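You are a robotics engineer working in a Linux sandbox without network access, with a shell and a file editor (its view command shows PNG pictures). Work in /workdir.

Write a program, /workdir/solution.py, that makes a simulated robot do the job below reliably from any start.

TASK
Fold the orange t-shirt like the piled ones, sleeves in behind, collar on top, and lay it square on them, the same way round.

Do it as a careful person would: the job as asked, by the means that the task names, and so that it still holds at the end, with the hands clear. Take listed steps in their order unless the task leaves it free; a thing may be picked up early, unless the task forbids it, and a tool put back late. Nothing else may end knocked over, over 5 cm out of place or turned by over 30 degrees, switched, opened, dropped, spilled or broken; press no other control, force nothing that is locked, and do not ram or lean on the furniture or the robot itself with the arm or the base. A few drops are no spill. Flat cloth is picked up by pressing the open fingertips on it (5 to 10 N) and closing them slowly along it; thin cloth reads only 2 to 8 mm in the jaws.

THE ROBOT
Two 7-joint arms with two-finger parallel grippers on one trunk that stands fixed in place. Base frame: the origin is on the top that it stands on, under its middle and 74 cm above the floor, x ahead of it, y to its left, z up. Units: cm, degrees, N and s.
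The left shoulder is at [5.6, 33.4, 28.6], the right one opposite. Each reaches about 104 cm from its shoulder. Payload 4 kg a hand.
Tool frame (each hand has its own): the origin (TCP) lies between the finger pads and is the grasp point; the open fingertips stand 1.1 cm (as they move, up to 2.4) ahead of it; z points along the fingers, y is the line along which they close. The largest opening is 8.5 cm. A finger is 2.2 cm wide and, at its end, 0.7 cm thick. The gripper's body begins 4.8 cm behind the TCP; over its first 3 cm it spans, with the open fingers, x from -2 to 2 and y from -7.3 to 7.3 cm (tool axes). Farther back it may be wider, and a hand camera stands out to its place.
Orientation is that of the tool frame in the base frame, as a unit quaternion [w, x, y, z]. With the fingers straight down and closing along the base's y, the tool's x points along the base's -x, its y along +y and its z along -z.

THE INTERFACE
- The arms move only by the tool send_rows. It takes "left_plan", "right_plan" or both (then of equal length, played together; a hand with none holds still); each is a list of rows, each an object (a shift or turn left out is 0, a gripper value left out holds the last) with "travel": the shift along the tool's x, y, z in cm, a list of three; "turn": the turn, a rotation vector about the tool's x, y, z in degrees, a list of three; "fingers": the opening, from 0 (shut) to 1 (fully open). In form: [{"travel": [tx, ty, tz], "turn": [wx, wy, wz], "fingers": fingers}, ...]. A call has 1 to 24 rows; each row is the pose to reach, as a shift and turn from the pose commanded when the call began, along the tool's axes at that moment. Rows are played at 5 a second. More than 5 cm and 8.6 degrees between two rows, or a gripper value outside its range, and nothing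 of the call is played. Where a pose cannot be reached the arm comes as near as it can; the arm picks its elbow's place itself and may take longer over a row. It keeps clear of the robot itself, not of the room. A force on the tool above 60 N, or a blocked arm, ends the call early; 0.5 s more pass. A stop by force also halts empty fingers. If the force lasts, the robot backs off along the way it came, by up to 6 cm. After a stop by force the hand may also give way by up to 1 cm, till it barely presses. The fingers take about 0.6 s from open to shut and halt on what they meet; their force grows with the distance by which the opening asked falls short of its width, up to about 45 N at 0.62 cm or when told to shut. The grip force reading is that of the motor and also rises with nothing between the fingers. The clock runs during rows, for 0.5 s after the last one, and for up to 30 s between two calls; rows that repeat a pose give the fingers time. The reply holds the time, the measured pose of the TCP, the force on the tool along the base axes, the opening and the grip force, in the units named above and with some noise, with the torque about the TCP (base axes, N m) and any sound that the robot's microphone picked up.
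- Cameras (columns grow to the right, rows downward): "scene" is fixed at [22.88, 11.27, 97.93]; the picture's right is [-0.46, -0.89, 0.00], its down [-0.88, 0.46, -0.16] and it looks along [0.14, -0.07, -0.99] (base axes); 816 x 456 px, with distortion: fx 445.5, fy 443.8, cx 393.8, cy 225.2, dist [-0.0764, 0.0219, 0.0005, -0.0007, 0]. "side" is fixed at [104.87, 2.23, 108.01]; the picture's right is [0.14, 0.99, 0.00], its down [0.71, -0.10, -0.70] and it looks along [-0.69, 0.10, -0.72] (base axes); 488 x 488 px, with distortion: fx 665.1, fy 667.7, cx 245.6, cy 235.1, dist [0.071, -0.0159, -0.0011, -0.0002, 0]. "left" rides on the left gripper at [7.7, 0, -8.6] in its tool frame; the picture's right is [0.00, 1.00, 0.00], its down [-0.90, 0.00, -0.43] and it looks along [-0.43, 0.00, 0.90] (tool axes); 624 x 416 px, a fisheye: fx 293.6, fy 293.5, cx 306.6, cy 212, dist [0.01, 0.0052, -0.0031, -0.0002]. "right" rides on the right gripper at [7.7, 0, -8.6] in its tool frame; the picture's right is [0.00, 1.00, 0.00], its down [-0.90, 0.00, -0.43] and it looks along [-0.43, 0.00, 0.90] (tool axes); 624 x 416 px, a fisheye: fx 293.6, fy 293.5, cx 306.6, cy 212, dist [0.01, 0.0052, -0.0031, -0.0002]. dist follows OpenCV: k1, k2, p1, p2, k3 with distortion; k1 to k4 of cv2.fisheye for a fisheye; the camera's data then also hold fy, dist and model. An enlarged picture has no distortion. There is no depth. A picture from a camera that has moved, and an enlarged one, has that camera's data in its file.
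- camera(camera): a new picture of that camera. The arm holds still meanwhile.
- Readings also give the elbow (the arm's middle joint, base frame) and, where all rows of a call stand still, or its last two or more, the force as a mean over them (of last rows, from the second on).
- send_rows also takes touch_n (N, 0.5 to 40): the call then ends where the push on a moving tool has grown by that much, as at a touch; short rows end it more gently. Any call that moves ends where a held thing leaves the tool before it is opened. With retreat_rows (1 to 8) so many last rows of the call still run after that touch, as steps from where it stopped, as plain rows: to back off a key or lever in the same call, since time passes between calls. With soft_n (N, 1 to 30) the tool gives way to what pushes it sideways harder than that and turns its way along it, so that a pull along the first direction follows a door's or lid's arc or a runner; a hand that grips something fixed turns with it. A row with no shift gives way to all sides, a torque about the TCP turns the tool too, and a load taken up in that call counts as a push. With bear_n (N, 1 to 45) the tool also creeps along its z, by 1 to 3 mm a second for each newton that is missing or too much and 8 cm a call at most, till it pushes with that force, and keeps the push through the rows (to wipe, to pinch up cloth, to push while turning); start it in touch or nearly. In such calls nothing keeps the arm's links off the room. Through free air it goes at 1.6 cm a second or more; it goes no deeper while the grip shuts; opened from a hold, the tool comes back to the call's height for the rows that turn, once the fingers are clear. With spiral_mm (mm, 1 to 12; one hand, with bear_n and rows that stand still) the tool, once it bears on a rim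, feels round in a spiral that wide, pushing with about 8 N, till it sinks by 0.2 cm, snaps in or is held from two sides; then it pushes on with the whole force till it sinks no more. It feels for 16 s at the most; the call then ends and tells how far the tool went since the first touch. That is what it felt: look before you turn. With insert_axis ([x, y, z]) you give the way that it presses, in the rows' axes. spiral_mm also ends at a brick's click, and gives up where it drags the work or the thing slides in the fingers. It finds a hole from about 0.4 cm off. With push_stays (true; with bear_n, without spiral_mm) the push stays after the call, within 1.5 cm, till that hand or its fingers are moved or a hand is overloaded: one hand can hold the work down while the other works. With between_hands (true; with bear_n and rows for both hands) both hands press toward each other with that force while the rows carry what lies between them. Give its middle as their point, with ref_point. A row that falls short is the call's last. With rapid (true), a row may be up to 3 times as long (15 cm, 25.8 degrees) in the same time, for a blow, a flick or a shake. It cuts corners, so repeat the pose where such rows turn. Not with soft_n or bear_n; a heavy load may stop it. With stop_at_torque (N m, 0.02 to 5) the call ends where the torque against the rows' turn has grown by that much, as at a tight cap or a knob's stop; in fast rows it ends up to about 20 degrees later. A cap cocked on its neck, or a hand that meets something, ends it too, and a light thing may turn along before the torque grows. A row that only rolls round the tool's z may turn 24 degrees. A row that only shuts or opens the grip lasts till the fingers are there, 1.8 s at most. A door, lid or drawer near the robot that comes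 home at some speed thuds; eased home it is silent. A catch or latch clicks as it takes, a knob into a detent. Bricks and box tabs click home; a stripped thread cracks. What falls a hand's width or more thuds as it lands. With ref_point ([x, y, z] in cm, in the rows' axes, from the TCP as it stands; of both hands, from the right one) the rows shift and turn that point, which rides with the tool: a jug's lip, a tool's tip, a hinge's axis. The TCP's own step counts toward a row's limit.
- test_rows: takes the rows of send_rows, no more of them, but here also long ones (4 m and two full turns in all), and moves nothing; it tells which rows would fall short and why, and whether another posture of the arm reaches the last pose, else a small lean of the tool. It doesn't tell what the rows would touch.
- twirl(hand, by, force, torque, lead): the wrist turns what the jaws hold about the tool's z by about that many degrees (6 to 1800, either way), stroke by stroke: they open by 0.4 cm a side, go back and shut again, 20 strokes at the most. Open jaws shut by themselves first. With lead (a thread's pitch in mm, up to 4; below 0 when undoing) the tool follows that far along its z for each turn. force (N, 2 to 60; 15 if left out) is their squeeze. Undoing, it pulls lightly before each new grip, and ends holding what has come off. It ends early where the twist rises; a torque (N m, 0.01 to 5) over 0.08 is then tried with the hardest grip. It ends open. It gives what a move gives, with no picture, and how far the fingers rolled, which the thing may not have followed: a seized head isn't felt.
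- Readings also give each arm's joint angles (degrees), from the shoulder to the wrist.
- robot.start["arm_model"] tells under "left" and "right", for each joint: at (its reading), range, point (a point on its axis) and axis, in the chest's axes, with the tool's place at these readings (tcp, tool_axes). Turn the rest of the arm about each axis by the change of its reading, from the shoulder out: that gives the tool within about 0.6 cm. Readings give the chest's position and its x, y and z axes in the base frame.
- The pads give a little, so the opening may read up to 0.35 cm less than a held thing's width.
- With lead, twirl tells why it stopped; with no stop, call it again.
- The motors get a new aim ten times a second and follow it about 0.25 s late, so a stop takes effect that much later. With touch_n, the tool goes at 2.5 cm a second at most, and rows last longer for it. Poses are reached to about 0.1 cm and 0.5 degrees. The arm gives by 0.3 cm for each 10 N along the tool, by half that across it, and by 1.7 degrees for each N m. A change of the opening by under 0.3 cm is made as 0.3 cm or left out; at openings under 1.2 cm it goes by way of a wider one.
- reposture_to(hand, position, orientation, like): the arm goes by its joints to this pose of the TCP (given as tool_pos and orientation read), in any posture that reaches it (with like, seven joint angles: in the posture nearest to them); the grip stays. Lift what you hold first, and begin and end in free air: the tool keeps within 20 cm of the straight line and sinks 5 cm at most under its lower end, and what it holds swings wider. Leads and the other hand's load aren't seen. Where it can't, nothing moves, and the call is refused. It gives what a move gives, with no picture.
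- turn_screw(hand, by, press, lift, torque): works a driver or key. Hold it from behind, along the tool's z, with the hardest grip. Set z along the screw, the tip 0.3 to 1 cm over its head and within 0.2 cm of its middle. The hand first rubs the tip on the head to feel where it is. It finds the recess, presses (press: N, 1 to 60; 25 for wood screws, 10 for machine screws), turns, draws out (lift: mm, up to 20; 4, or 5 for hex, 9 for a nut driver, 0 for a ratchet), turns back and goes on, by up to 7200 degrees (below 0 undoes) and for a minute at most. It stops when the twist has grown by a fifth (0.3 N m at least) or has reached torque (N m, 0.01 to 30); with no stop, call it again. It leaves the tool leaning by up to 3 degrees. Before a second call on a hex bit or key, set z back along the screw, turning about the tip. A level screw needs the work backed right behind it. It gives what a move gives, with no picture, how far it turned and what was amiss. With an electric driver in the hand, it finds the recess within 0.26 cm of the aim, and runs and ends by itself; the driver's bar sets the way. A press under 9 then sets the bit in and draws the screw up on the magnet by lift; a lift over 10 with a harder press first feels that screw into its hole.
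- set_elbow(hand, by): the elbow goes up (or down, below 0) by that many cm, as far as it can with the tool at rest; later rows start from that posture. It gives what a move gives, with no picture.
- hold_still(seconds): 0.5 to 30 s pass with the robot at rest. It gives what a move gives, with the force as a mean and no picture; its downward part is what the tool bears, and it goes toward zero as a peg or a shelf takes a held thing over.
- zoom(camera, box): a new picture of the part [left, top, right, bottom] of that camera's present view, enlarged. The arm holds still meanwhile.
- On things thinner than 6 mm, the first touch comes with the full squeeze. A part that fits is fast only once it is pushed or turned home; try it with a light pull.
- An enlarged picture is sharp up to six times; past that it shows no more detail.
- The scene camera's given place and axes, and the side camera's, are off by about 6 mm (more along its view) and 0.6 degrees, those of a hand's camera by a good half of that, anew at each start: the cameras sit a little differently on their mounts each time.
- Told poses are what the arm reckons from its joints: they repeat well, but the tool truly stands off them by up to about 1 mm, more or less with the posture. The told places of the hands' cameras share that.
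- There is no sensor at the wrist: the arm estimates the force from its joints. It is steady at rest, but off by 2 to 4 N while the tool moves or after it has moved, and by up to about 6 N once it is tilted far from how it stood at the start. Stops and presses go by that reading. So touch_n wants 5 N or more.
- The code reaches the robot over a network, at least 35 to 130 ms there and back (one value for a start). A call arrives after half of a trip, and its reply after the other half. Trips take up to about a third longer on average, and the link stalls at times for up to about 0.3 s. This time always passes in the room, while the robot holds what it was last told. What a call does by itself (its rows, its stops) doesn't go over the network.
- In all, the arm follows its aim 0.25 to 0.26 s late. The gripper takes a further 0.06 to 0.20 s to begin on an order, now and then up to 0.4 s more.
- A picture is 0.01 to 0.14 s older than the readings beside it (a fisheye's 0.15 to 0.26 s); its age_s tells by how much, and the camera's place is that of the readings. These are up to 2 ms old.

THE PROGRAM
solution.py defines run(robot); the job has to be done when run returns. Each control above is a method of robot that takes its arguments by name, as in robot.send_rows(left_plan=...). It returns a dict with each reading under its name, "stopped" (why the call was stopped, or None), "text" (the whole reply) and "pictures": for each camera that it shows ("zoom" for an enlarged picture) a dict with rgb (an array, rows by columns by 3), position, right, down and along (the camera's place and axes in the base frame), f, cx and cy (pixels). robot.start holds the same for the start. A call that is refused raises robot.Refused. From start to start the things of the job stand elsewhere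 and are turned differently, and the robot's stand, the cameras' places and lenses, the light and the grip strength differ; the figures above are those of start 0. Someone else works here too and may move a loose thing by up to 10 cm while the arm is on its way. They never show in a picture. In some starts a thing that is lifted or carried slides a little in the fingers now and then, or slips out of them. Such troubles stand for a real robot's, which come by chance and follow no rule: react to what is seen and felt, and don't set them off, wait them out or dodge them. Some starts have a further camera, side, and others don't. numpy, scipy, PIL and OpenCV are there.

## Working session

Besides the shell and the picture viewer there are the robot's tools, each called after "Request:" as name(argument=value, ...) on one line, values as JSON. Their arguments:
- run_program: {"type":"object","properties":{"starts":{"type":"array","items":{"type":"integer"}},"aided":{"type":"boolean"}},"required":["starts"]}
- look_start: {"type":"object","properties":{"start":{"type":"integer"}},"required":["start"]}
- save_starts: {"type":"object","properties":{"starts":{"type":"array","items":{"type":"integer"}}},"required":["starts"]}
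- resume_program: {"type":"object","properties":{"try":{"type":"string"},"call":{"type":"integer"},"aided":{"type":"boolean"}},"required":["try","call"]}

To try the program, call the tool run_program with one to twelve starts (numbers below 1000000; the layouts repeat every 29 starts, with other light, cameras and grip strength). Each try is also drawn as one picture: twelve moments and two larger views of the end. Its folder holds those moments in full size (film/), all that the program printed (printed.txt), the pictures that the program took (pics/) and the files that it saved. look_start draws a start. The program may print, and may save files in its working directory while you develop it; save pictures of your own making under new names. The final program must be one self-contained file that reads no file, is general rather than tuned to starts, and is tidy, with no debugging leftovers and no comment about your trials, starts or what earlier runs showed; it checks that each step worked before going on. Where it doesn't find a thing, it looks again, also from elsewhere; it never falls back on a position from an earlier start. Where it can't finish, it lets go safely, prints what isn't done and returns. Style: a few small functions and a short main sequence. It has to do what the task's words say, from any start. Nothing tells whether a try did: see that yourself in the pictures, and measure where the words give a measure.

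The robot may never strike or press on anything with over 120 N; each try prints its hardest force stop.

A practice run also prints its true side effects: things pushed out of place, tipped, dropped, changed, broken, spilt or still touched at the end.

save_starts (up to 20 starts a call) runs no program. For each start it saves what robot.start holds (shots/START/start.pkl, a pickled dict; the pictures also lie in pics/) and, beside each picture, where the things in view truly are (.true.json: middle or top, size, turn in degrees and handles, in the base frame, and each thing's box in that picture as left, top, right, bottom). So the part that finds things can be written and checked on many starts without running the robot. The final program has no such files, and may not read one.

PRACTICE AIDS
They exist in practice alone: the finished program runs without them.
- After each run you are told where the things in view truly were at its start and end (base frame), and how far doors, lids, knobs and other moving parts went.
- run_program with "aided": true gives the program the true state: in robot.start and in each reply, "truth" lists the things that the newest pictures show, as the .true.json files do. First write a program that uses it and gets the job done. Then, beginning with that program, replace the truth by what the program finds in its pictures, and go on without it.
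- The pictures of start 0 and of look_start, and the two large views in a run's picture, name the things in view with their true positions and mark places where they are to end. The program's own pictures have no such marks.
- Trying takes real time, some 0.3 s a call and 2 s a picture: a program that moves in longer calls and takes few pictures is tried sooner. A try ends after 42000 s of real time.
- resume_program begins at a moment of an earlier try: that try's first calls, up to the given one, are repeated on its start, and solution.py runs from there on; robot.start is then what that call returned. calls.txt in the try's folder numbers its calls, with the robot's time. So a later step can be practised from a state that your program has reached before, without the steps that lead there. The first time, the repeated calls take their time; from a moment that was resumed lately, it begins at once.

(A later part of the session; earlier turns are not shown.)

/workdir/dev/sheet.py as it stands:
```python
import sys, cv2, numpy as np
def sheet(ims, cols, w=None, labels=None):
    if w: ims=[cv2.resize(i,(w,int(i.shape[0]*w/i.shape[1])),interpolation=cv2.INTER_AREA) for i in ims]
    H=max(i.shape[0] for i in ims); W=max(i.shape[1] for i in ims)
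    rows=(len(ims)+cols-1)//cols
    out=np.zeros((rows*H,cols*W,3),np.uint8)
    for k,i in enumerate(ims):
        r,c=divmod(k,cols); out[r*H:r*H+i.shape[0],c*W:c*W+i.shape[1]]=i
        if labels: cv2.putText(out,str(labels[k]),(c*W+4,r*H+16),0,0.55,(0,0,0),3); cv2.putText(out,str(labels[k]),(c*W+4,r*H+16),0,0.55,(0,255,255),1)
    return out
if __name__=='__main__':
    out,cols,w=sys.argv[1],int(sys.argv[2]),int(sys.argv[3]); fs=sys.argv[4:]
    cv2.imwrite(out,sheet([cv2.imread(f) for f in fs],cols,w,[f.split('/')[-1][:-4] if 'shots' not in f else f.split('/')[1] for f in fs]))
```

```bash
cd /workdir; sed -n 1,330p src/d_job.py
```

```text
# ---------------------------------------------------------------- places

SURVEY = (43 + 26j, 43 - 26j)
HANGING = 4  # the stop of a route at which the cloth hangs ready to be laid
FOLD, STRIP = 8.4, 9.2  # how far from its middle the shirt is pinched to tuck a side under, and where that fold ends up
COLLAR_END, WAIST, HEM_END = -3.9, -23.3, -39.5  # where along its length it is pinched
BODY = trace([-1.7, NECK, SHOULDER, HEM, np.conj(HEM), np.conj(SHOULDER), np.conj(NECK), -1.7], 7)
ASLANT = trace([22j, -14 + 21j, -26 + 12j, -31 - 1j, -30 - 15j, -21 - 17j, -22j], 7)  # held by a cuff and the far hem corner
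SLEEVES = np.array([-9 + 19j, -15 + 22j, -9 - 19j, -15 - 22j])


class Scene:
    """The table and the pile as last seen."""

    def __init__(self, pictures):
        top, self.foreign = find_table(pictures)
        self.edge, self.pile = depth_in(top), None
        self.clear = self.clearance()

    def clearance(self):
        taken = self.foreign | (np.abs(MAP[..., None] - FOOTINGS) < 6).any(2)
        return -depth_in(taken | self.on_pile(MAP))

    def on_pile(self, places, margin=0.5):
        if not self.pile:
            return np.zeros(np.shape(places), bool)
        return (np.abs(xy(self.pile.frame.local(places))) < np.array(self.pile[1:]) / 2 + margin).all(-1)

    def note_pile(self, picture):
        """Take the pile's place from a picture; tell if it shows that, or shows the pile where it was."""
        view = read_view(picture, PILE_TOP - 1.2)
        pile = find_pile(view)
        if pile:
            self.pile = pile
            self.clear = self.clearance()
        return bool(pile) or area(view.blue) > 250 and self.on_pile(MAP[view.blue], 1).mean() > 0.97

    def sites(self):
        """All the frames worth trying on the table, in a column."""
        spots = MAP[::10, ::10][(self.edge[::10, ::10] > 0) & (self.clear[::10, ::10] > 0)]
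        spots = spots[(spots.real > 8) & (np.abs(spots) < 70)]
        return Frame(*(grid.reshape(-1, 1) for grid in np.meshgrid(spots, heading(np.arange(0, 360, 10)))))

    def crowding(self, places):
        """How badly cloth at each row of places would hang over the edge or lie against something."""
        costs = (over(1 - lookup(self.edge, places)) / 3) ** 2 + (over(2.5 - lookup(self.clear, places)) / 2) ** 2
        return costs.sum(-1)

    def straying(self, places, height):
        """How badly a hand at these places would leave the free part of the table."""
        off = over(4 - lookup(self.edge, places))
        if np.ndim(height) or height >= LOW:
            return (np.minimum(off, over(np.abs(places) - 55)) / 2) ** 2
        return ((off + over(5 - lookup(self.clear, places)) + over(np.abs(places) - 58) / 2) / 2) ** 2

    def effort(self, left, right, height=0):
        """How awkward it is to have the hands at each row of places."""
        return (pair_cost(left, right) + self.straying(left, height) + self.straying(right, height)).sum(-1)


def choose_site(sites, costs, planner, tries=3):
    """The best of a few promising sites once the ways there are planned: the cost, the site and the ways."""
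    results = []
    for _ in range(tries):
        k = np.argmin(costs)
        if results and costs[k] + 1.5 > min(result[0] for result in results):
            break
        site = Frame(sites.origin[k, 0], sites.ahead[k, 0])
        cost, ways = planner(site)
        results.append((cost + costs[k], site, ways))
        alike = (np.abs(sites.origin - site.origin) < 9) & (np.abs(sites.ahead - site.ahead) < 0.4)
        costs = np.where(alike[:, 0], np.inf, costs)
    return cheapest(results)


def cheapest(results):
    return min(results, key=lambda result: result[0])


def laying_stops(length, drag, floor=0, end=1.0):
    """Distances along a site and heights by which hanging cloth of that length is laid down on it."""
    shares = np.array([0.96, 0.72, 0.48, 0.24])
    along = np.r_[-length - drag - 2, -(length + drag) * shares, -2, 0]
    return along, floor + np.r_[length + 3, length * shares + 0.5, end + 2.5, end]


def route(hold, toward, site, stops, turn):
    """Places, angles and heights from a hold, up over the cloth that lies toward that side, to the stops at a site."""
    along, heights = stops
    peeled, shares = hold.origin + toward * heights[0] / 4, np.array([0, 1 / 3, 2 / 3])
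    places = np.r_[hold.origin, peeled + shares * (site.world(along[0]) - peeled), site.world(along)]
    angles = bearing(hold.ahead) + turn * np.r_[0, shares, np.ones(len(along))]
    return places, angles, np.r_[0, 0.7 * heights[0], heights[0] + 3, heights[0] + 3, heights]


def solo_ways(hold, toward, site, stops, twist=0, yaw=0):
    """The two ways for one hand to carry cloth by a hold, turning it either way round."""
    turn = wrap(bearing(site.ahead / hold.ahead) + twist)
    routes = [route(hold, toward, site, stops, turn + more) for more in (0, -360 * np.sign(turn))]
    return [make_pose(places, heights, angles + yaw) for places, angles, heights in routes]


def pair_ways(hold, toward, site, stops, left, widening=1):
    """Ways for two hands that carry cloth by the places left and -left of a hold, without crossing."""
    start, end = (wrap(bearing(frame.ahead * left / 1j)) for frame in (hold, site))
    places, angles, heights = route(hold, toward, site, stops, end - start)
    left = left * np.where(np.arange(len(places)) > HANGING, widening, 1)
    return {hand: make_pose(places + sign * left * heading(angles), heights, angles + 90)
            for hand, sign in zip(HANDS, (1, -1))}


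def carrying_cost(scene, sites, stops, left):
    along, heights = (values[[0, 2, 3, 4]] for values in stops)
    return (0.7 * scene.effort(sites.world(along + left), sites.world(along - left), heights)
            + scene.effort(sites.world(left), sites.world(-left)))


def folding_cost(scene, sites):
    """How awkward it would be to fold a shirt that lies at these sites, and to pile it."""
    collars, hems = (sites.world(end + FOLD * np.array([1j, -1j])) for end in (COLLAR_END, HEM_END))
    tucking = np.minimum(scene.effort(collars, hems), scene.effort(hems, collars))
    piling = np.minimum(*(scene.effort(sites.world(WAIST + left), sites.world(WAIST - left))
                          + pair_cost(*(scene.pile.frame.world(np.array([-9, 9]) + at) for at in (left, -left))).sum()
                          for left in (7j, -7j)))
    return tucking + piling + scene.crowding(sites.world(BODY)) + 0.2 * scene.crowding(sites.world(SLEEVES))


# ---------------------------------------------------------------- looking

def look_pose(hand, place, height=46):
    outward = unit(place - BASE[hand])
    distance = np.clip(abs(place - BASE[hand]) - 5, 16, 55)
    return make_pose(BASE[hand] + distance * outward, height, bearing(outward), min(distance - 14, 12) * outward)


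def look_at(rig, place, height=46):
    """A picture of a place from the nearer free hand."""
    hand, *others = sorted(set(HANDS) - rig.holding, key=lambda hand: abs(place - BASE[hand]))
    goals = {hand: look_pose(hand, place, height), **{other: rest_pose(other) for other in others}}
    rig.travel(goals, 8.5)
    rig.unwind(33)
    return rig.picture(hand)


def survey(rig):
    """Raise both hands and take stock of the table: the scene, and roughly where the shirt lies."""
    for hand, place in zip(HANDS, SURVEY):
        rig.settle(hand, look_pose(hand, place, 48))
    pictures = [rig.picture(hand) for hand in HANDS]
    shirt, blue = (max(masks, key=area) for masks in zip(*((view.shirt, view.blue) for view in map(read_view, pictures))))
    scene = Scene(pictures)
    look_for_pile(rig, scene, MAP[blue].mean() if blue.any() else 30)
    return scene, MAP[shirt].mean() if shirt.any() else 30


def look_for_pile(rig, scene, guess):
    for place in (guess, guess + 8j, guess - 8j, *SURVEY):
        if scene.note_pile(look_at(rig, place)):
            return scene.pile
    raise Setback("the pile is not in full view")


def look_for_shirt(rig, guess, height=0.4):
    """A view of the whole shirt, looked for at a guess first."""
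    for place in (guess, *SURVEY, 25, 20 + 55j, 20 - 55j):
        for looks_left in (2, 1, 0):
            view = read_view(look_at(rig, place), height)
            if area(view.shirt) < 100:
                break
            if not looks_left or area(morph(view.shirt, cv2.MORPH_DILATE, 1) & ~view.seen) < 4:
                return view
            place = MAP[view.shirt].mean()
    raise Setback("the shirt is nowhere to be seen")


def check_unmoved(rig, hand, shirt, place, height):
    view = read_view(rig.picture(hand), height)
    near = view.seen & (np.abs(MAP - place) < 7)
    if area(near & (view.shirt != shirt)) > 0.25 * area(near):
        raise Setback("the shirt has been moved")


# ---------------------------------------------------------------- handling

GAPE, RUB, PRESS = 3, 0.34, 6  # the opening of the fingers as they are set on the cloth


def pinch(rig, scene, ways, shirt, outward=0, thickness=0.4):
    """Take hold where the low ways begin. The finger on the inner side stays put, so the cloth does too."""
    grips = {hand: way[0] for hand, way in ways.items() if way[0, 2] < LOW}
    shifts, landings = {}, {}
    for hand, grip in grips.items():
        axis, floor = heading(grip[3] + 90), PILE_TOP * scene.on_pile(place_of(grip), 1)
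        shifts[hand] = make_pose(axis * (outward / axis).real * GAPE / 2, 0, 0)
        landings[hand] = raised(grip + shifts[hand], floor + 1.1 * np.sin(np.radians(np.hypot(*grip[4:]))))
    rig.travel({hand: raised(landings[hand], HOVER) if hand in grips else way[0] for hand, way in ways.items()}, GAPE)
    rig.unwind()
    for hand, grip in grips.items():
        check_unmoved(rig, hand, shirt, place_of(grip), landings[hand][2] + 0.4)
    rig.move({hand: [raised(pose, thickness + 0.9)] for hand, pose in landings.items()})
    press_and_close(rig, landings, shifts)
    rig.holding.update(grips)
    if not all(map(rig.holds, grips)):
        raise Setback("the fingers caught no cloth")


def press_and_close(rig, landings, shifts):
    for hand, pose in landings.items():
        rig.move({hand: [raised(pose, -pose[2] - 1)]}, touch_n=PRESS)
    openings, shares = np.r_[np.linspace(GAPE, 1.3, 4)[1:], 0, 0], np.array([0.2, 0.4, 0.6, 0.85, 0.85])[:, None]
    rubs = {hand: make_pose(RUB * np.array([1, -0.5, 0.5, -0.5, 0.5]) * heading(pose[3]), 0, 0) for hand, pose in landings.items()}
    rig.move({hand: rig.pose(hand) - shares * shifts[hand] + rubs[hand] for hand in landings}, openings)


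def carry(rig, ways, first=1, last=None, step=4.4):
    """Lead the hands through that part of their ways with the cloth held."""
    arrived = rig.move({hand: way[first:last] for hand, way in ways.items()}, step=step)
    if not all(map(rig.holds, rig.holding)):
        raise Setback("the shirt is not in the fingers")
    if not arrived:
        raise Setback("a hand was held up")


def hang(rig, ways):
    carry(rig, ways, 1, HANGING + 1)
    rig.unwind(60)


def let_go(rig, onward=0, opening=2.5):
    """Open the hands, stroke the pinched edge flat along that way, and lift them."""
    poses = {hand: rig.pose(hand) for hand in rig.holding}
    rig.holding.clear()
    stroke = make_pose(np.array([0, 0.5, 1, 1]) * onward, [0, 0.2, 0.8, HOVER], 0)
    rig.glide({hand: pose + stroke for hand, pose in poses.items()}, opening)


def put_down(rig, scene):
    """Lower whatever is still held on a free part of the table, and let go."""
    poses = {hand: rig.pose(hand) for hand in rig.holding}
    places = [place_of(pose) for hand, pose in poses.items() if rig.holds(hand) and pose[2] > LOW]
    if places:
        room = np.minimum(np.minimum(scene.edge, scene.clear), 20) - np.abs(MAP - np.mean(places)) / 6 - over(22 - MAP.real)
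        shift = np.array([0, 1, 1]) * (MAP.flat[room.argmax()] - np.mean(places))
        rig.glide({hand: make_pose(place_of(pose) + shift, [48, 48, LOW], pose[3]) for hand, pose in poses.items()})
    if poses:
        let_go(rig)


# ---------------------------------------------------------------- spreading

CORNER_INSET, CORNER_DRAG, FACE_UP = 2.0, 6, -3
FAR_INSET = 5
TWISTS = (50, -40, 140)  # how far the hanging shirt is turned before it is trailed, round by round


def outermost(scene, shirt, score):
    """The frame at the point of the outline with the best score, among those that fingers can be set on."""
    ring = outline(shirt)
    hindrance = 4 * over(1 - lookup(scene.edge, ring)) + 2 * over(1.5 - lookup(scene.clear, ring))
    return corner_at(shirt, ring[np.argmax(score(ring) - hindrance)])


def broad_corner(scene, shirt):
    middle, rounded = MAP[shirt].mean(), depth_in(morph(shirt, cv2.MORPH_OPEN, 3))
    return outermost(scene, shirt, lambda ring: np.abs(ring - middle) + 0.8 * lookup(rounded, ring))


def next_corner(scene, shirt, held, rounds):
    """A corner to try: after a round that failed, the far end of that round or else one that was not held."""
    if not held:
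        return broad_corner(scene, shirt)
    if rounds % 3:
        return outermost(scene, shirt, lambda ring: np.abs(ring - held[0]) - np.abs(ring - held[1]) / 2)
    return outermost(scene, shirt, lambda ring: np.abs(ring - MAP[shirt].mean()) - sum(over(12 - np.abs(ring - at)) for at in held))


def draw_out(rig, scene, shirt, corner, twist):
    """Lift the shirt by a corner and trail it along the table; give the frame of that corner."""
    hold, sites, stops = Frame(corner.world(-CORNER_INSET), corner.ahead), scene.sites(), laying_stops(42, CORNER_DRAG)
    ends = [sites.origin, sites.world(-39)][::-1 if scene.pile.frame.ahead.real < 0 else 1]
    costs = scene.effort(*ends) + scene.crowding(sites.world(np.add.outer([-8j, 8j], [-12, -22, -32, -41]).ravel()))
    stop_places, results = sites.world(stops[0][::2]), []
    for hand in HANDS:
        def planner(site):
            ways = solo_ways(hold, -hold.ahead, site, stops, twist)
            return cheapest([plan_ways({hand: way}, (0, -15, 15)) for way in ways])

        carrying = reach_cost(hand, stop_places) + scene.straying(stop_places, stops[1][::2])
        results.append(choose_site(sites, costs + carrying.sum(1) + reach_cost(hand, hold.origin), planner))
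    _, site, ways = cheapest(results)
    pinch(rig, scene, ways, shirt)
    hang(rig, ways)
    carry(rig, ways, HANGING + 1)
    let_go(rig)
    return site


def stretch(rig, ways):
    """Draw the hands apart till the hanging cloth is taut, and fit the rest of their ways to that width."""
    left, right = (place_of(ways[hand][-1]) for hand in HANDS)
    across, apart = unit(left - right), lambda: abs(place_of(rig.pose("left") - rig.pose("right")))
    outward = make_pose(across * (52 - apart()) / 2, 0, 0)
    rig.move({"left": [rig.pose("left") + outward], "right": [rig.pose("right") - outward]}, touch_n=5)
    change = across * (apart() - 1 - abs(left - right))
    shares = np.array([0.5, 0, 1])
    share = shares[np.argmin(pair_cost(left + shares * change, right + (shares - 1) * change) + np.abs(shares - 0.5))]
    return {hand: ways[hand] + make_pose(part * change, 0, 0) for hand, part in zip(HANDS, (share, share - 1))}


def open_out(rig, scene, trail):
    """Take both ends of the trailed shirt, hang it taut and lay it down; give its place and the places held."""
    shirt = look_for_shirt(rig, trail.world(-20)).shirt
    near = outermost(scene, shirt, lambda ring: trail.local(ring).real - np.abs(trail.local(ring).imag) / 4)
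    far = outermost(scene, shirt, lambda ring: np.abs(ring - near.origin))
    far = Frame(far.world(CORNER_INSET - FAR_INSET), far.ahead)
    span = near.world(-CORNER_INSET) - far.world(-CORNER_INSET)
    sites, stops, results = scene.sites(), laying_stops(32, 3), []
    for nearward, leftward in itertools.product((1j, -1j), repeat=2):
        hold, left = Frame(far.world(-CORNER_INSET) + span / 2, unit(span) / nearward), leftward * abs(span) / 2
        corners = dict(zip(HANDS, (near, far) if nearward == leftward else (far, near)))

        def planner(site):
            ways = pair_ways(hold, 0, site, stops, left, 46 / abs(span))
            for hand, corner in corners.items():
                ways[hand][0, 3] += np.clip(wrap(bearing((corner.ahead / span) ** 2)) / 2, -45, 45)
            return plan_ways(ways, (0, -20, 20))

        shoulders = [sites.world(-8 + 22 * nearward), sites.world(-23 + 8 * nearward)][::round((nearward / leftward).real)]
```

```bash
cd /workdir; sed -n 330,800p src/d_job.py
```

```text
        shoulders = [sites.world(-8 + 22 * nearward), sites.world(-23 + 8 * nearward)][::round((nearward / leftward).real)]
        cloth = ASLANT.real + nearward * ASLANT.imag
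        costs = carrying_cost(scene, sites, stops, 23 * leftward) + scene.effort(*shoulders) + scene.crowding(sites.world(cloth))
        costs += sum(over(np.abs(sites.world(-13) - base) - 58)[:, 0] / 6 for base in BASE.values()) ** 2
        costs += np.abs(sites.ahead - hold.ahead)[:, 0] ** 2 / 2 + FACE_UP * (nearward.imag < 0)
        if pair_cost(hold.world(left), hold.world(-left)) < pair_cost(hold.world(-left), hold.world(left)) + 3:
            results.append(choose_site(sites, costs, planner))
    _, site, ways = cheapest(results)
    pinch(rig, scene, ways, shirt)
    hang(rig, ways)
    ways = stretch(rig, ways)
    carry(rig, ways, HANGING + 1)
    let_go(rig, 2 * site.ahead)
    return site.world(-13), [place_of(way[-1]) for way in sorted(ways.values(), key=lambda way: abs(place_of(way[0]) - near.origin))]


SHOULDER_GRIP = 12.5


def edge_grips(scene, shirt, frame, across, deeper=0):
    """A hold for two hands, that far across a frame and just inside the cloth's edge ahead; and its left place."""
    local = frame.local(MAP[morph(shirt, cv2.MORPH_OPEN, 1)])
    score = local.real - 1.5 * over(3 - np.abs(lookup(scene.clear, frame.world(local - 1)))) ** 2
    left, right = (frame.world(local[np.argmax(score - 4 * np.abs(local.imag - side))] - GAPE - deeper)
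                   for side in (across, -across))
    return Frame((left + right) / 2, unit(left - right) / 1j), 1j * abs(left - right) / 2


def spread(rig, scene, view, frame, by_shoulders, across=None, deeper=0, folded=False):
    """Lift the shirt by the end that the frame points to, and lay it face up where it can be folded."""
    hold, across = edge_grips(scene, view.shirt, frame, across or (SHOULDER_GRIP if by_shoulders else 13.3), deeper)
    outward, length, neck = hold.ahead, 35 if by_shoulders else 38, 7
    if by_shoulders and area(view.printed) < 1.5:
        hold = Frame(hold.origin, -outward)
    sites, stops, results = scene.sites(), laying_stops(length, 3), []
    flats = Frame(sites.world(neck), sites.ahead) if by_shoulders else Frame(sites.world(-length), -sites.ahead)
    folding = folding_cost(scene, flats)
    for left in (across, -across):
        costs = folding + carrying_cost(scene, sites, stops, left) + pair_cost(hold.world(left), hold.world(-left))
        results.append(choose_site(sites, costs, lambda site: plan_ways(pair_ways(hold, -outward, site, stops, left), (0, -25, 25, -55, 55))))
    _, site, ways = cheapest(results)
    pinch(rig, scene, ways, view.shirt, outward, 2.5 if folded else 0.4)
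    hang(rig, ways)
    carry(rig, ways, HANGING + 1)
    let_go(rig, 4 * site.ahead)
    return site.world(-14)


def lay_flat(rig, scene, place):
    """Get the shirt to lie flat, face up, at a good site; give its frame, at the neck."""
    held, rounds, spreads = [], 0, 0
    for _ in range(9):
        view = look_for_shirt(rig, place)
        whole, misfit = match(view.shirt, SKIRT + YOKE)
        (upper, upper_misfit), (skirt, skirt_misfit) = (
            min((match(view.shirt, edges) for edges in kinds), key=lambda fit: fit[1])
            for kinds in ((UPPER_EDGE, mirrored(UPPER_EDGE)), (SKIRT,)))
        if misfit < 0.9:
            extra = folding_cost(scene, Frame(*np.reshape(whole, (2, 1, 1))))[0] - folding_cost(scene, scene.sites()).min()
            if area(view.printed) > 10 and extra < 10 + 10 * spreads:
                return whole
            place, spreads = spread(rig, scene, view, whole, True), spreads + 1
        elif upper_misfit < 0.65:
            place, spreads = spread(rig, scene, view, upper, True), spreads + 1
        elif skirt_misfit < 0.75:
            by_shoulders = skirt.local(MAP[view.shirt]).real.max() > -5
            place = spread(rig, scene, view, skirt if by_shoulders else Frame(skirt.origin, -skirt.ahead), by_shoulders)
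        else:
            trail = draw_out(rig, scene, view.shirt, next_corner(scene, view.shirt, held, rounds), TWISTS[rounds % 3])
            (place, held), rounds = open_out(rig, scene, trail), rounds + 1
    raise Setback("the shirt would not lie flat")


# ---------------------------------------------------------------- folding

def shape(left, right):
    """The edges that show of a shirt that is that wide to either side of its middle."""
    return [[-1.3 - 8j, *NECKLINE, -1.3 + 8j], [HEM.real + 17 + 1j * left, HEM.real + 1j * left, HEM.real - 1j * right, HEM.real + 17 - 1j * right]]


def tuck(rig, scene, shirt, frame, side, drag):
    """Lift one fold line till the side beyond it hangs free, and lay the line back with that side underneath."""
    outward = 1j * side * frame.ahead
    local = frame.local(MAP[shirt])
    line = local.real[np.abs(local.imag - side * (FOLD - 1)) < 1]
    ends = min(np.percentile(line, 99.5) - 2.7, COLLAR_END + 1), line.min() + 2
    inward, heights = np.array([0, 4.2, 14, 7, -drag]), [0, 10.4, 16, 8, 1.2]
    ways = [make_pose(frame.world(end + 1j * side * FOLD) - inward * outward, heights, bearing(frame.ahead)) for end in ends]
    _, ways = cheapest([plan_ways(dict(zip(order, ways)), (0, -12, 12)) for order in (HANDS, HANDS[::-1])])
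    pinch(rig, scene, ways, shirt)
    carry(rig, ways, 1, 3)
    carry(rig, ways, 3, step=3)
    let_go(rig, STROKE * outward)


STROKE = 2.5


def tuck_sides(rig, scene, frame):
    """Tuck both sides under, sleeves and all, till nothing stands out; give the strip's mask and box."""
    widths = {1: HEM.imag, -1: HEM.imag}
    for tucks_left in (4, 3, 2, 1, 0):
        shirt = look_for_shirt(rig, frame.world(-20), 0.6).shirt
        frame, misfit = match(shirt, shape(*widths.values()), frame)
        across = frame.local(MAP[morph(shirt, cv2.MORPH_OPEN, 0.5)]).imag
        standing_out = [side for side in widths if (side * across).max() > STRIP + 2]
        if not standing_out:
            return shirt, box_round(shirt, frame.ahead)
        if misfit > 1.6 or not tucks_left:
            raise Setback("the sides did not go under")
        side = max(standing_out, key=widths.get)
        tuck(rig, scene, shirt, frame, side, 1 * (widths[-side] > STRIP))
        widths[side] = STRIP


WAIST_INSET, SLACK, LAST, END, WAIST_TWIST = 2.3, 1.5, -9.5, 2.4, 0


def pile_up(rig, scene, shirt, strip):
    """Lift the strip by its waist, so that it hangs doubled, and lay it on the pile with the collar half on top."""
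    pile = look_for_pile(rig, scene, scene.pile.frame.origin).frame
    waist = strip.length / 2 + WAIST
    local = strip.frame.local(MAP[shirt])
    low, high = np.percentile(local.imag[np.abs(local.real - waist) < 2], [1, 99])
    hold, across = Frame(strip.frame.world(waist + 0.5j * (low + high)), strip.frame.ahead), (high - low) / 2 - WAIST_INSET
    stops = LAST + (1 - WAIST) * np.array([1, 1, 0.5, 0]), PILE_TOP + np.array([2 - WAIST, -1 - WAIST, (END - 1 - WAIST) / 2, END])
    narrowing = 1 - SLACK / across * np.r_[0, np.ones(len(stops[0]) + 2), 0][:, None]
    plans = []
    for left in (1j * across, -1j * across):
        ways = pair_ways(hold, 0, pile, stops, left)
        middle = (ways["left"] + ways["right"]) / 2
        plans.append(plan_ways({hand: middle + (way - middle) * narrowing + make_pose(0, 0, WAIST_TWIST) for hand, way in ways.items()}, (0,)))
    _, ways = cheapest(plans)
    pinch(rig, scene, ways, shirt, 0, 1.2)
    hang(rig, ways)
    carry(rig, ways, HANGING + 1, step=2.5)
    let_go(rig, 0, 3.5)


def take_off(rig, scene):
    """Lift the shirt from the pile by the top layer at its shoulders, and spread it again."""
    view = look_for_shirt(rig, scene.pile.frame.origin, PILE_TOP + 1)
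    return spread(rig, scene, view, box_round(view.shirt, scene.pile.frame.ahead).frame, True, 6.5, 1.5, True)


def misplacement(rig, scene):
    """How far the edges of the shirt lie from those of the pile, in cm."""
    pile = scene.pile
    local = xy(pile.frame.local(outline(look_for_shirt(rig, pile.frame.origin, PILE_TOP + 1).shirt)))
    return np.abs(np.r_[local.max(0), -local.min(0)] - np.tile(pile[1:], 2) / 2).max()


AGAIN = False


def run(robot):
    rig = Rig(robot)
    scene, place = survey(rig)
    for _ in range(4):
        try:
            frame = lay_flat(rig, scene, place)
            pile_up(rig, scene, *tuck_sides(rig, scene, frame))
            print("off by %.1f" % misplacement(rig, scene))
            if not AGAIN:
                return
            place = take_off(rig, scene)
        except Setback as setback:
            print(setback)
            put_down(rig, scene)
```

```bash
cd /workdir; ls dev tmp | head -200; cat dev/mock.py; cat dev/build.py; cat tmp/v.py
```

```text
dev:
base0.py
base1.py
bench.py
build.py
cam.py
cloth.py
e1.py
e2.py
e3.py
e4.py
fin.py
harness.py
ids.py
ik.py
jit.py
kin.py
lg.py
mock.py
mock0.py
mock1.py
q.py
replay.py
rows.py
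sheet.py
stories.py
story.py
tops.py
variants.py
world.py

tmp:
a.png
b.png
b1.py
b2.py
b3.py
bg.sh
built.py
c1.py
c2.py
c3.py
c4.py
d_job_A.py
film0.pkl
film1.pkl
film10.pkl
film11.pkl
film12.pkl
film13.pkl
film14.pkl
film15.pkl
film16.pkl
film17.pkl
film18.pkl
film19.pkl
film2.pkl
film20.pkl
film21.pkl
film22.pkl
film23.pkl
film24.pkl
film25.pkl
film26.pkl
film27.pkl
film28.pkl
film3.pkl
film4.pkl
film5.pkl
film6.pkl
film7.pkl
film8.pkl
film9.pkl
heap.pkl
heap_B10h19_1.pkl
heap_B10h19_3.pkl
heap_B13_1.pkl
heap_B13_3.pkl
heap_B14h20kindgridMUS04MUT09_1.pkl
heap_B14h20kindgridMUS04MUT09_3.pkl
heap_B22_0.pkl
heap_B22_2.pkl
heap_B7_0.pkl
heap_B7_2.pkl
heap_B8h255kindgrid_0.pkl
heap_B8h255kindgrid_2.pkl
ik2.py
log.txt
m0.txt
m1.py
m1.txt
m2.txt
mock0.png
mock1.png
mock10.png
mock11.png
mock12.png
mock16.png
mock17.png
mock2.png
mock20.png
mock21.png
mock24.png
mock25.png
mock26.png
mock3.png
mock4.png
mock5.png
mock6.png
mock7.png
mock9.png
mock_all.txt
rows_013_start10.pkl
rows_013_start12.pkl
rows_013_start20.pkl
rows_013_start24.pkl
rows_013_start5.pkl
rows_013_start9.pkl
rows_014_start12.pkl
rows_014_start13.pkl
rows_014_start18.pkl
rows_014_start25.pkl
rows_014_start3.pkl
rows_014_start6.pkl
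s.png
s10.png
s12.png
s13.png
s18.png
s20.png
s24.png
s25.png
s3.png
s5.png
s6.png
s9.png
sol_b3.py
src_b3
st10.png
st12.png
st20.png
st24.png
st5.png
st9.png
story.png
strip_B10h19.pkl
strip_B10h19y077.pkl
strip_B10h19y084.pkl
strip_B13.pkl
strip_B13y077.pkl
strip_B13y084.pkl
strip_B14h20kindgridMUS04MUT09.pkl
strip_B14h20kindgridMUS04MUT09y077.pkl
strip_B14h20kindgridMUS04MUT09y084.pkl
strip_B22.pkl
strip_B22y077.pkl
strip_B22y084.pkl
strip_B7.pkl
strip_B7y077.pkl
strip_B7y084.pkl
strip_B8h255kindgrid.pkl
strip_B8h255kindgridy077.pkl
strip_B8h255kindgridy084.pkl
t1.py
t2.py
t3.py
t4.py
t5.py
t6.py
t7.py
t8.py
t9.py
tables.pkl
v.py
z.py
"""Runs the built program on the local cloth world."""
import os; os.environ['OMP_NUM_THREADS']='1'; os.environ['OPENBLAS_NUM_THREADS']='1'
import sys,pickle,json,time,types,numpy as np,cv2
sys.path.insert(0,'/workdir/dev'); cv2.setNumThreads(1)
from scipy.spatial.transform import Rotation as Rot
from multiprocessing import Pool
import cam,build,bench
from bench import Bench,P,CL,HANDS,xy,heading
from sheet import sheet
from ik import Arm
STAND={**{i:'A' for i in (0,1,3,7,8,10,11,13,14,16,17,19,24,28)},**{i:'B' for i in (2,4,5,6,15,18,20,21,22,23,25,26,27)},9:'C',12:'C'}
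def load(*extra):
    S=types.ModuleType('S'); exec(compile(build.build(*extra),'solution.py','exec'),S.__dict__); return S
def heap(k,seed):
    f='/workdir/tmp/heap_%s_%d.pkl'%(''.join(c for c in str(k) if c.isalnum()),seed)
    if not os.path.exists(f):
        b=Bench(**k); b.posts=[]; b.c.flat(0,1,True); rng=np.random.default_rng(seed); g=-15+20.5j
        b.pinch({'left':P(g,0,rng.uniform(-40,40))}); y=b.p['left'][3]; j=lambda:complex(*rng.normal(size=2))*4
        b.go({'left':P(np.array([g-8j,-15,-15+j(),-15+j(),-15+j(),-15,-15+16j]),[30,58,45,33,22,14,1.5],y+np.array([0,1,2,3,3,3,3])*rng.uniform(-40,40))})
        b.go({'left':b.p['left']+P(0,np.array([0,10]),0)},3); b.wait(1); pickle.dump(b.c.x.copy(),open(f,'wb'))
    return pickle.load(open(f,'rb'))
def rect(S,top):
    ring=S.outline(top); ring=ring[(ring.real>S.MAP.real.min()+1)&(np.abs(ring.imag)<88)&(ring.real<98)]; best=None
    for a in heading(np.arange(-45,45,.5)):
        q=xy(S.MAP[::2,::2][top[::2,::2]]/a); lo,hi=q.min(0),q.max(0); r=xy(ring/a); e=np.minimum(np.abs(r-lo),np.abs(r-hi)).min(1).mean()
        if best is None or e<best[0]: best=e,complex(*(lo+hi)/2)*a,a,*(hi-lo)/2
    return best[1:]
class Out(BaseException): pass
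class Mock:
    class Refused(Exception): pass
    def __init__(s,S,i,k,layers,begin):
        s.S=S; s.start=pickle.load(open(f'/workdir/shots/{i%29}/start.pkl','rb')); s.st={a:v for a,v in s.start.items() if a!='pictures'}
        tr=json.load(open(f'/workdir/shots/{i%29}/pics/000_scene.true.json'))['things']; b=[t for t in tr if 'blue' in t['name']][0]
        s.top,s.foreign=pickle.load(open('/workdir/tmp/tables.pkl','rb'))[STAND[i%29]]; S.find_table=lambda p:(s.top,s.foreign); S.from_above=s.above
        s.w=w=Bench(layers=layers,**k); w.pile=(complex(*b['centre'][:2]),heading(b['yaw']+90)); s.pile=S.Frame(*w.pile); w.top=rect(S,s.top); w.wall=73 if STAND[i%29]=='C' else None
        o=tr[0]; ctr=complex(*o['centre'][:2]); tip=complex(*o['own_corners'][3][:2]); c=w.c
        c.x[:]=heap(k,i%4); z=c.x[:,0]+1j*c.x[:,1]; z-=z.mean(); s1=complex(*w.at(-15+22j)[:2])-complex(*c.x[:,:2].mean(0)); c.x[:,:2]=xy((z-s1)*S.unit(tip-ctr)/S.unit(s1)+tip+2*S.unit(tip-ctr))
        if begin=='flat':
            sc=S.Scene([]); sc.pile=S.Box(s.pile,22,18); sc.clear=sc.clearance(); T=sc.sites(); j=S.folding_cost(sc,T).argmin(); c.flat(T.origin[j,0],T.ahead[j,0],True)
        c.x[:,2]+=4.2*np.array([w.ground(p)>0 for p in c.x]); w.wait(1)
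        s.arm={h:Arm(m) for h,m in s.start['arm_model'].items()}; s.q={h:np.radians(s.st[h+'_joint angles']) for h in HANDS}
        s.film=[]; s.worst={}; s.cpu=0; s.notes=[]; s.n=0; s.clock=time.process_time()
    def R(s,h): return Rot.from_quat(np.roll(s.st[h+'_orientation'],-1))
    def begin(s):
        d=time.process_time()-s.clock; s.cpu+=d; s.w.wait(min(d,2)); s.st['stopped']=None; s.n+=1
        if s.w.t>s.TMAX: raise Out()
    def end(s,**k):
        for h,H in s.w.h.items():
            s.st[h+'_tool_pos']=list(H.goal[:,3]); s.st[h+'_orientation']=list(np.roll(Rot.from_matrix(H.goal[:,:3]).as_quat(),1)); s.st[h+'_grip_width']=min(.05+.3*H.layers,1) if H.grab else H.w
        for h in HANDS: s.st[h+'_joint angles']=list(np.degrees(s.q[h]))
        s.st['time_s']=s.w.t; s.clock=time.process_time(); return dict(s.st,text='',**k)
    def reposture_to(s,hand,position,orientation,like=None):
        s.begin(); s.w.h[hand].set(np.array(position),Rot.from_quat(np.roll(orientation,-1))); s.w.t+=4; q=np.radians(like); R=Rot.from_quat(np.roll(orientation,-1)).as_matrix()
        if s.n>3: s.notes.append('~%s%s%d'%(hand[0],s.where()[-3][:4],np.degrees(s.q[hand][2])))
        q=min((q+np.eye(7)[6]*a for a in np.arange(-2.8,2.9,.4)),key=lambda q:np.linalg.norm(s.arm[hand].fk(q)[1]-R))
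        for _ in range(40): q=s.arm[hand].step(q,np.array(position),R,bias=lambda q,a:-.3*np.eye(7)[2]*q[2])
        s.q[hand]=q; return s.end()
    def hold_still(s,seconds): s.begin(); s.w.wait(seconds); return s.end()
    def audit(s,goal):
        S=s.S; B={}; st=dict(s.st)
        for h,(p,R,_) in goal.items(): st[h+'_tool_pos']=p; st[h+'_orientation']=np.roll(R.as_quat(),1)
        for h in S.HANDS:
            r=S.Rig.__new__(S.Rig); r.state=st; r.yaw={h:S.bearing(complex(*(st[h+'_tool_pos']-r.tool(h)[1].apply([0,0,31]))[:2])-S.BASE[h])}; Q=r.pose(h); k,B[h]=S.posture(h,Q); s.note('strain',k[0],(h,Q.round()))
            if s.w.wall: s.note('wall',B[h][0,:10,0].max()+3,h)
        s.note('clash',-S.gaps(B['left'],B['right'])[0,0],'')
    def where(s):
        f=sys._getframe(1); st=[]
        while f:
            if f.f_code.co_filename=='solution.py' and f.f_code.co_name not in ('call','move','run','lay_flat','picture'): st.append(f.f_code.co_name[:6])
            f=f.f_back
        return st[::-1]
    def note(s,k,v,what):
        if v<={'strain':8,'wall':70,'clash':-1,'elbow':65,'limit':-.5}[k]: return
        k=k[0]+':'+'/'.join(s.where()[-3:])
        if v>s.worst.get(k,(-99,))[0]: s.worst[k]=(round(float(v)),s.n,what if isinstance(what,str) else what[0][0]+str(what[1].astype(int).tolist()).replace(' ',''))
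    def send_rows(s,left_plan=None,right_plan=None,touch_n=None,bear_n=None,**k):
        s.begin(); plans={h:p for h,p in (('left',left_plan),('right',right_plan)) if p}; json.dumps(plans)
        assert len({len(p) for p in plans.values()})==1 and all(len(p)<=24 for p in plans.values())
        base={h:(np.array(s.st[h+'_tool_pos']),s.R(h)) for h in plans}; last=dict(base); R_=[]
        for rows in zip(*plans.values()):
            goal={}
            for h,r in zip(plans,rows):
                p0,R0=base[h]; p=p0+R0.apply(r['travel']); R=R0*Rot.from_rotvec(r['turn'],degrees=True); a,Ra=last[h]; last[h]=p,R
                assert np.linalg.norm(p-a)<=5 and np.degrees((Ra.inv()*R).magnitude())<=8.6,(p-a,np.degrees((Ra.inv()*R).magnitude())); assert 0<=r.get('fingers',0)<=1
                goal[h]=(p,R,r['fingers']*8.5 if 'fingers' in r else None)
            R_.append(goal); touch_n or s.audit(goal)
            for h,(p,R,_) in goal.items():
                q=s.q[h]=s.arm[h].step(s.q[h],p,R.as_matrix(),n=3); s.note('elbow',abs(np.degrees(q[2])),h[0]); m=np.degrees(np.maximum(q-s.arm[h].hi,s.arm[h].lo-q)); s.note('limit',m.max(),h[0]+str(m.argmax()+1))
        had={h for h,H in s.w.h.items() if H.grab}
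        if s.w.play(R_,bool(touch_n)): s.st['stopped']='touch'
        for h,H in s.w.h.items():
            if H.grab and h not in had: s.notes.append('%s@%s'%(h[0],str(np.unique(np.round(H.grab[4]/5)*5)[:3]).replace(' ','').replace('.','')))
        return s.end()
    def camera(s,camera):
        s.begin()
        if camera in ('scene','side'): return s.end(pictures={})
        R=s.R(camera); pic={k:v for k,v in s.start['pictures'][camera].items() if k!='rgb'}
        pic.update(position=np.array(s.st[camera+'_tool_pos'])+R.apply([7.7,0,-8.6]),right=R.apply([0,1,0]),down=R.apply([-.902,0,-.431]),along=R.apply([-.431,0,.902]),x=s.w.c.x.copy())
        if pic['position'][2]>35 and (not s.film or np.abs(s.lastx-pic['x']).max()>1.5): s.shot(); s.lastx=pic['x']
        s.end(); return dict(pictures={camera:pic},text='',stopped=None)
    def shot(s):
        pic=dict(position=np.array([30,0,3000.]),x=s.w.c.x); im=s.above(pic,0,False)[...,::-1]
        o=(s.w.c.x.max(0)+s.w.c.x.min(0))/2; r,c=int(np.clip((o[0]+20)*4,140,340)),int(np.clip((o[1]+90)*4,140,580))
        s.film.append((im[r-140:r+140,c-140:c+140][::-1,::-1].copy(),'%d %s'%(s.n,s.op+('x%d'%s.w.c.crossings())*bool(s.w.c.crossings()))))
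    op=''
    def above(s,pic,height,clip=True):
        S=s.S; im=np.where(s.top[...,None],np.uint8([190,165,120]),np.uint8([150,135,115])); C=pic['position']; c=s.w.c
        def px(Q): q=C+(Q-C)*((C[2]-height)/np.maximum(C[2]-Q[...,2:],1)); return (q[...,1::-1]-[-90,-20])*4
        shape=s.pile.world(np.array([-11.2-9.2j,-11.2+9.2j,9.5+9.2j,11.2+5.3j,9.3+2j,9.3-2j,11.2-5.3j,9.5-9.2j])); cv2.fillPoly(im,[np.rint(4*px(np.c_[xy(shape),np.full(8,3.)])).astype(np.int32)],(50,100,170),shift=2)
        x=pic['x']; m,uv,n,front,pos=c.draw(np.c_[px(x),x[:,2]],480,720,x); col=c.colours(uv,n,front,pos); ok=(pos[:,2]>-1)|~s.top[m]; col=np.where(ok[:,None],col,im[m]); im[m]=col
        Z=np.zeros(m.shape,np.float32); Z[m]=pos[:,2]; ao=np.clip(cv2.dilate(Z,np.ones((3,3)))-Z,0,1.2)*m; im=im*(1-.4*ao/1.2)[...,None]
        if clip:
            p=cam.project(pic,np.dstack([S.MAP.real,S.MAP.imag,np.full(S.MAP.shape,height)])[::2,::2]); ok=(p[...,0]>0)&(p[...,0]<624)&(p[...,1]>0)&(p[...,1]<416)&~((p[...,1]>290)&(np.abs(p[...,0]-307)<190))
            im=im*ok.repeat(2,0).repeat(2,1)[...,None]
        return im.astype(np.uint8)
    def score(s):
        b=s.w; uv,n,front,pos=b.heights(); q=(pos[:,0]+1j*pos[:,1]-b.pile[0])/b.pile[1]
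        e=np.array([q.real.max()-11.45,-q.real.min()-11.45,q.imag.max()-9.45,-q.imag.min()-9.45]); top=front&(uv.real>-27)&(np.abs(uv.imag)<12)
        if top.sum()<10: return 'BAD none'
        lo,hi=np.percentile(q.imag[top],[1,99]); st=max(lo-q.imag.min(),q.imag.max()-hi); neck=(complex(*b.at(-1.7)[:2])-b.pile[0])/b.pile[1]
        ok=np.abs(e).max()<2.5 and abs(np.ptp(q.real)-22.9)<2.5 and abs(np.ptp(q.imag)-18.9)<2.5 and st<1.6 and abs(neck.imag)<2.5 and top.mean()>.85
        return '%s z%.1f L%.1f W%.1f s%.1f e%s top%.2f'%('GOOD' if ok else 'BAD',pos[:,2].max()-4.2,np.ptp(q.real),np.ptp(q.imag),st,str(e.round(1).tolist()).replace(' ',''),top.mean())
def trial(i,kw):
    kw=dict(kw); V=kw.pop('V',0); k=CL[kw.pop('cloth',i%len(CL))]; layers=kw.pop('layers','top'); begin=kw.pop('begin',''); Mock.TMAX=kw.pop('TMAX',450); extra=kw.pop('extra',())
    S=load(*extra); S.__dict__.update(kw); m=Mock(S,i,k,layers,begin); t=time.time()
    S.print=lambda *a,**k:print(*a,**k) if k else m.notes.append('<'+' '.join(map(str,a))+'>')
    bc=S.broad_corner
    def bc2(scene,shirt):
        if m.n>20: return bc(scene,shirt)
        p=complex(*m.w.at(-15+22j)[:2]); return S.outermost(scene,shirt,lambda r:-np.abs(r-p))
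    S.broad_corner=bc2; pinch=S.pinch; init=S.Rig.__init__
    def init2(r,robot): init(r,robot); m.rig=r
    S.Rig.__init__=init2
    def pinch2(rig,scene,ways,*a,**k):
        m.op=sys._getframe(1).f_code.co_name[:6]; m.notes.append('|%s %.0f/%.0f'%(m.op,m.cost,sum(S.posture(h,w)[0].sum() for h,w in ways.items()))); return pinch(rig,scene,ways,*a,**k)
    S.pinch=pinch2; ch=S.cheapest
    def ch2(r): r=ch(r); m.cost=r[0]; return r
    S.cheapest=ch2
    if kw.get('STOP'):
        def stop(*a): m.notes.append('<FLAT>'); raise Out()
        setattr(S,kw['STOP'],stop)
    try: S.run(m)
    except Out: m.notes.append('<TMAX>')
    except Exception:
        import traceback; traceback.print_exc(limit=-4)
    m.shot(); pickle.dump(m.film,open(f'/workdir/tmp/film{i}.pkl','wb'))
    print(i,STAND[i%29],m.score(),'t%d act%d cpu%.0f wall%d'%(m.w.t,m.w.active,m.cpu,time.time()-t),' '.join(n for n in m.notes if V or '@' not in n)[:400],('\n      '+' '.join('%s=%d#%d%s'%(k,*v) for k,v in m.worst.items())) if m.worst else '',flush=True)
def show(ids,cols=10,w=150,out='/workdir/tmp/a.png'):
    ims,labs=[],[]
    for i in ids:
        F=pickle.load(open(f'/workdir/tmp/film{i}.pkl','rb'))[:-1]; F=F+[(F[0][0]*0,'')]*(-len(F)%cols)
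        ims+=[f for f,_ in F]; labs+=[('%d:'%i if j==0 else '')+l.split(' ')[-1] for j,(_,l) in enumerate(F)]
    cv2.imwrite(out,sheet(ims,cols,w,labs))
if __name__=='__main__':
    os.chdir('/workdir/tmp'); kw={a.split('=')[0]:eval(a.split('=',1)[1]) for a in sys.argv[1:] if '=' in a}; ids=[int(a) for a in sys.argv[1:] if '=' not in a]; cols=kw.pop('cols',10)
    with Pool(2,maxtasksperchild=1) as p: p.starmap(trial,[(i,kw) for i in ids],1)
    show(ids,cols,1500//cols)
import sys
src=''.join(open('/workdir/src/'+f).read() for f in ('a_base.py','b_see.py','c_arm.py','d_job.py'))
def build(*extra): return src+''.join('\n\n'+open('/workdir/dev/'+e).read() for e in extra)
if __name__=='__main__': open('/workdir/solution.py','w').write(build(*sys.argv[1:]))
import sys; sys.path.insert(0,'/workdir/dev'); from variants import write
W=lambda i,p,g=3,t=0,**k:dict(WAISTS=[dict(WAIST_INSET=i,PRESS=p,GAPE=g,WAIST_TWIST=t)]*3,**k)
write({3:W(1.0,6),13:W(1.5,6,4,90),6:W(1.3,10,STROKE=1),18:W(1.6,8,4.5,90),25:W(2.3,10,4.5),12:W(1.6,8,4,STROKE=1)},6000)
```

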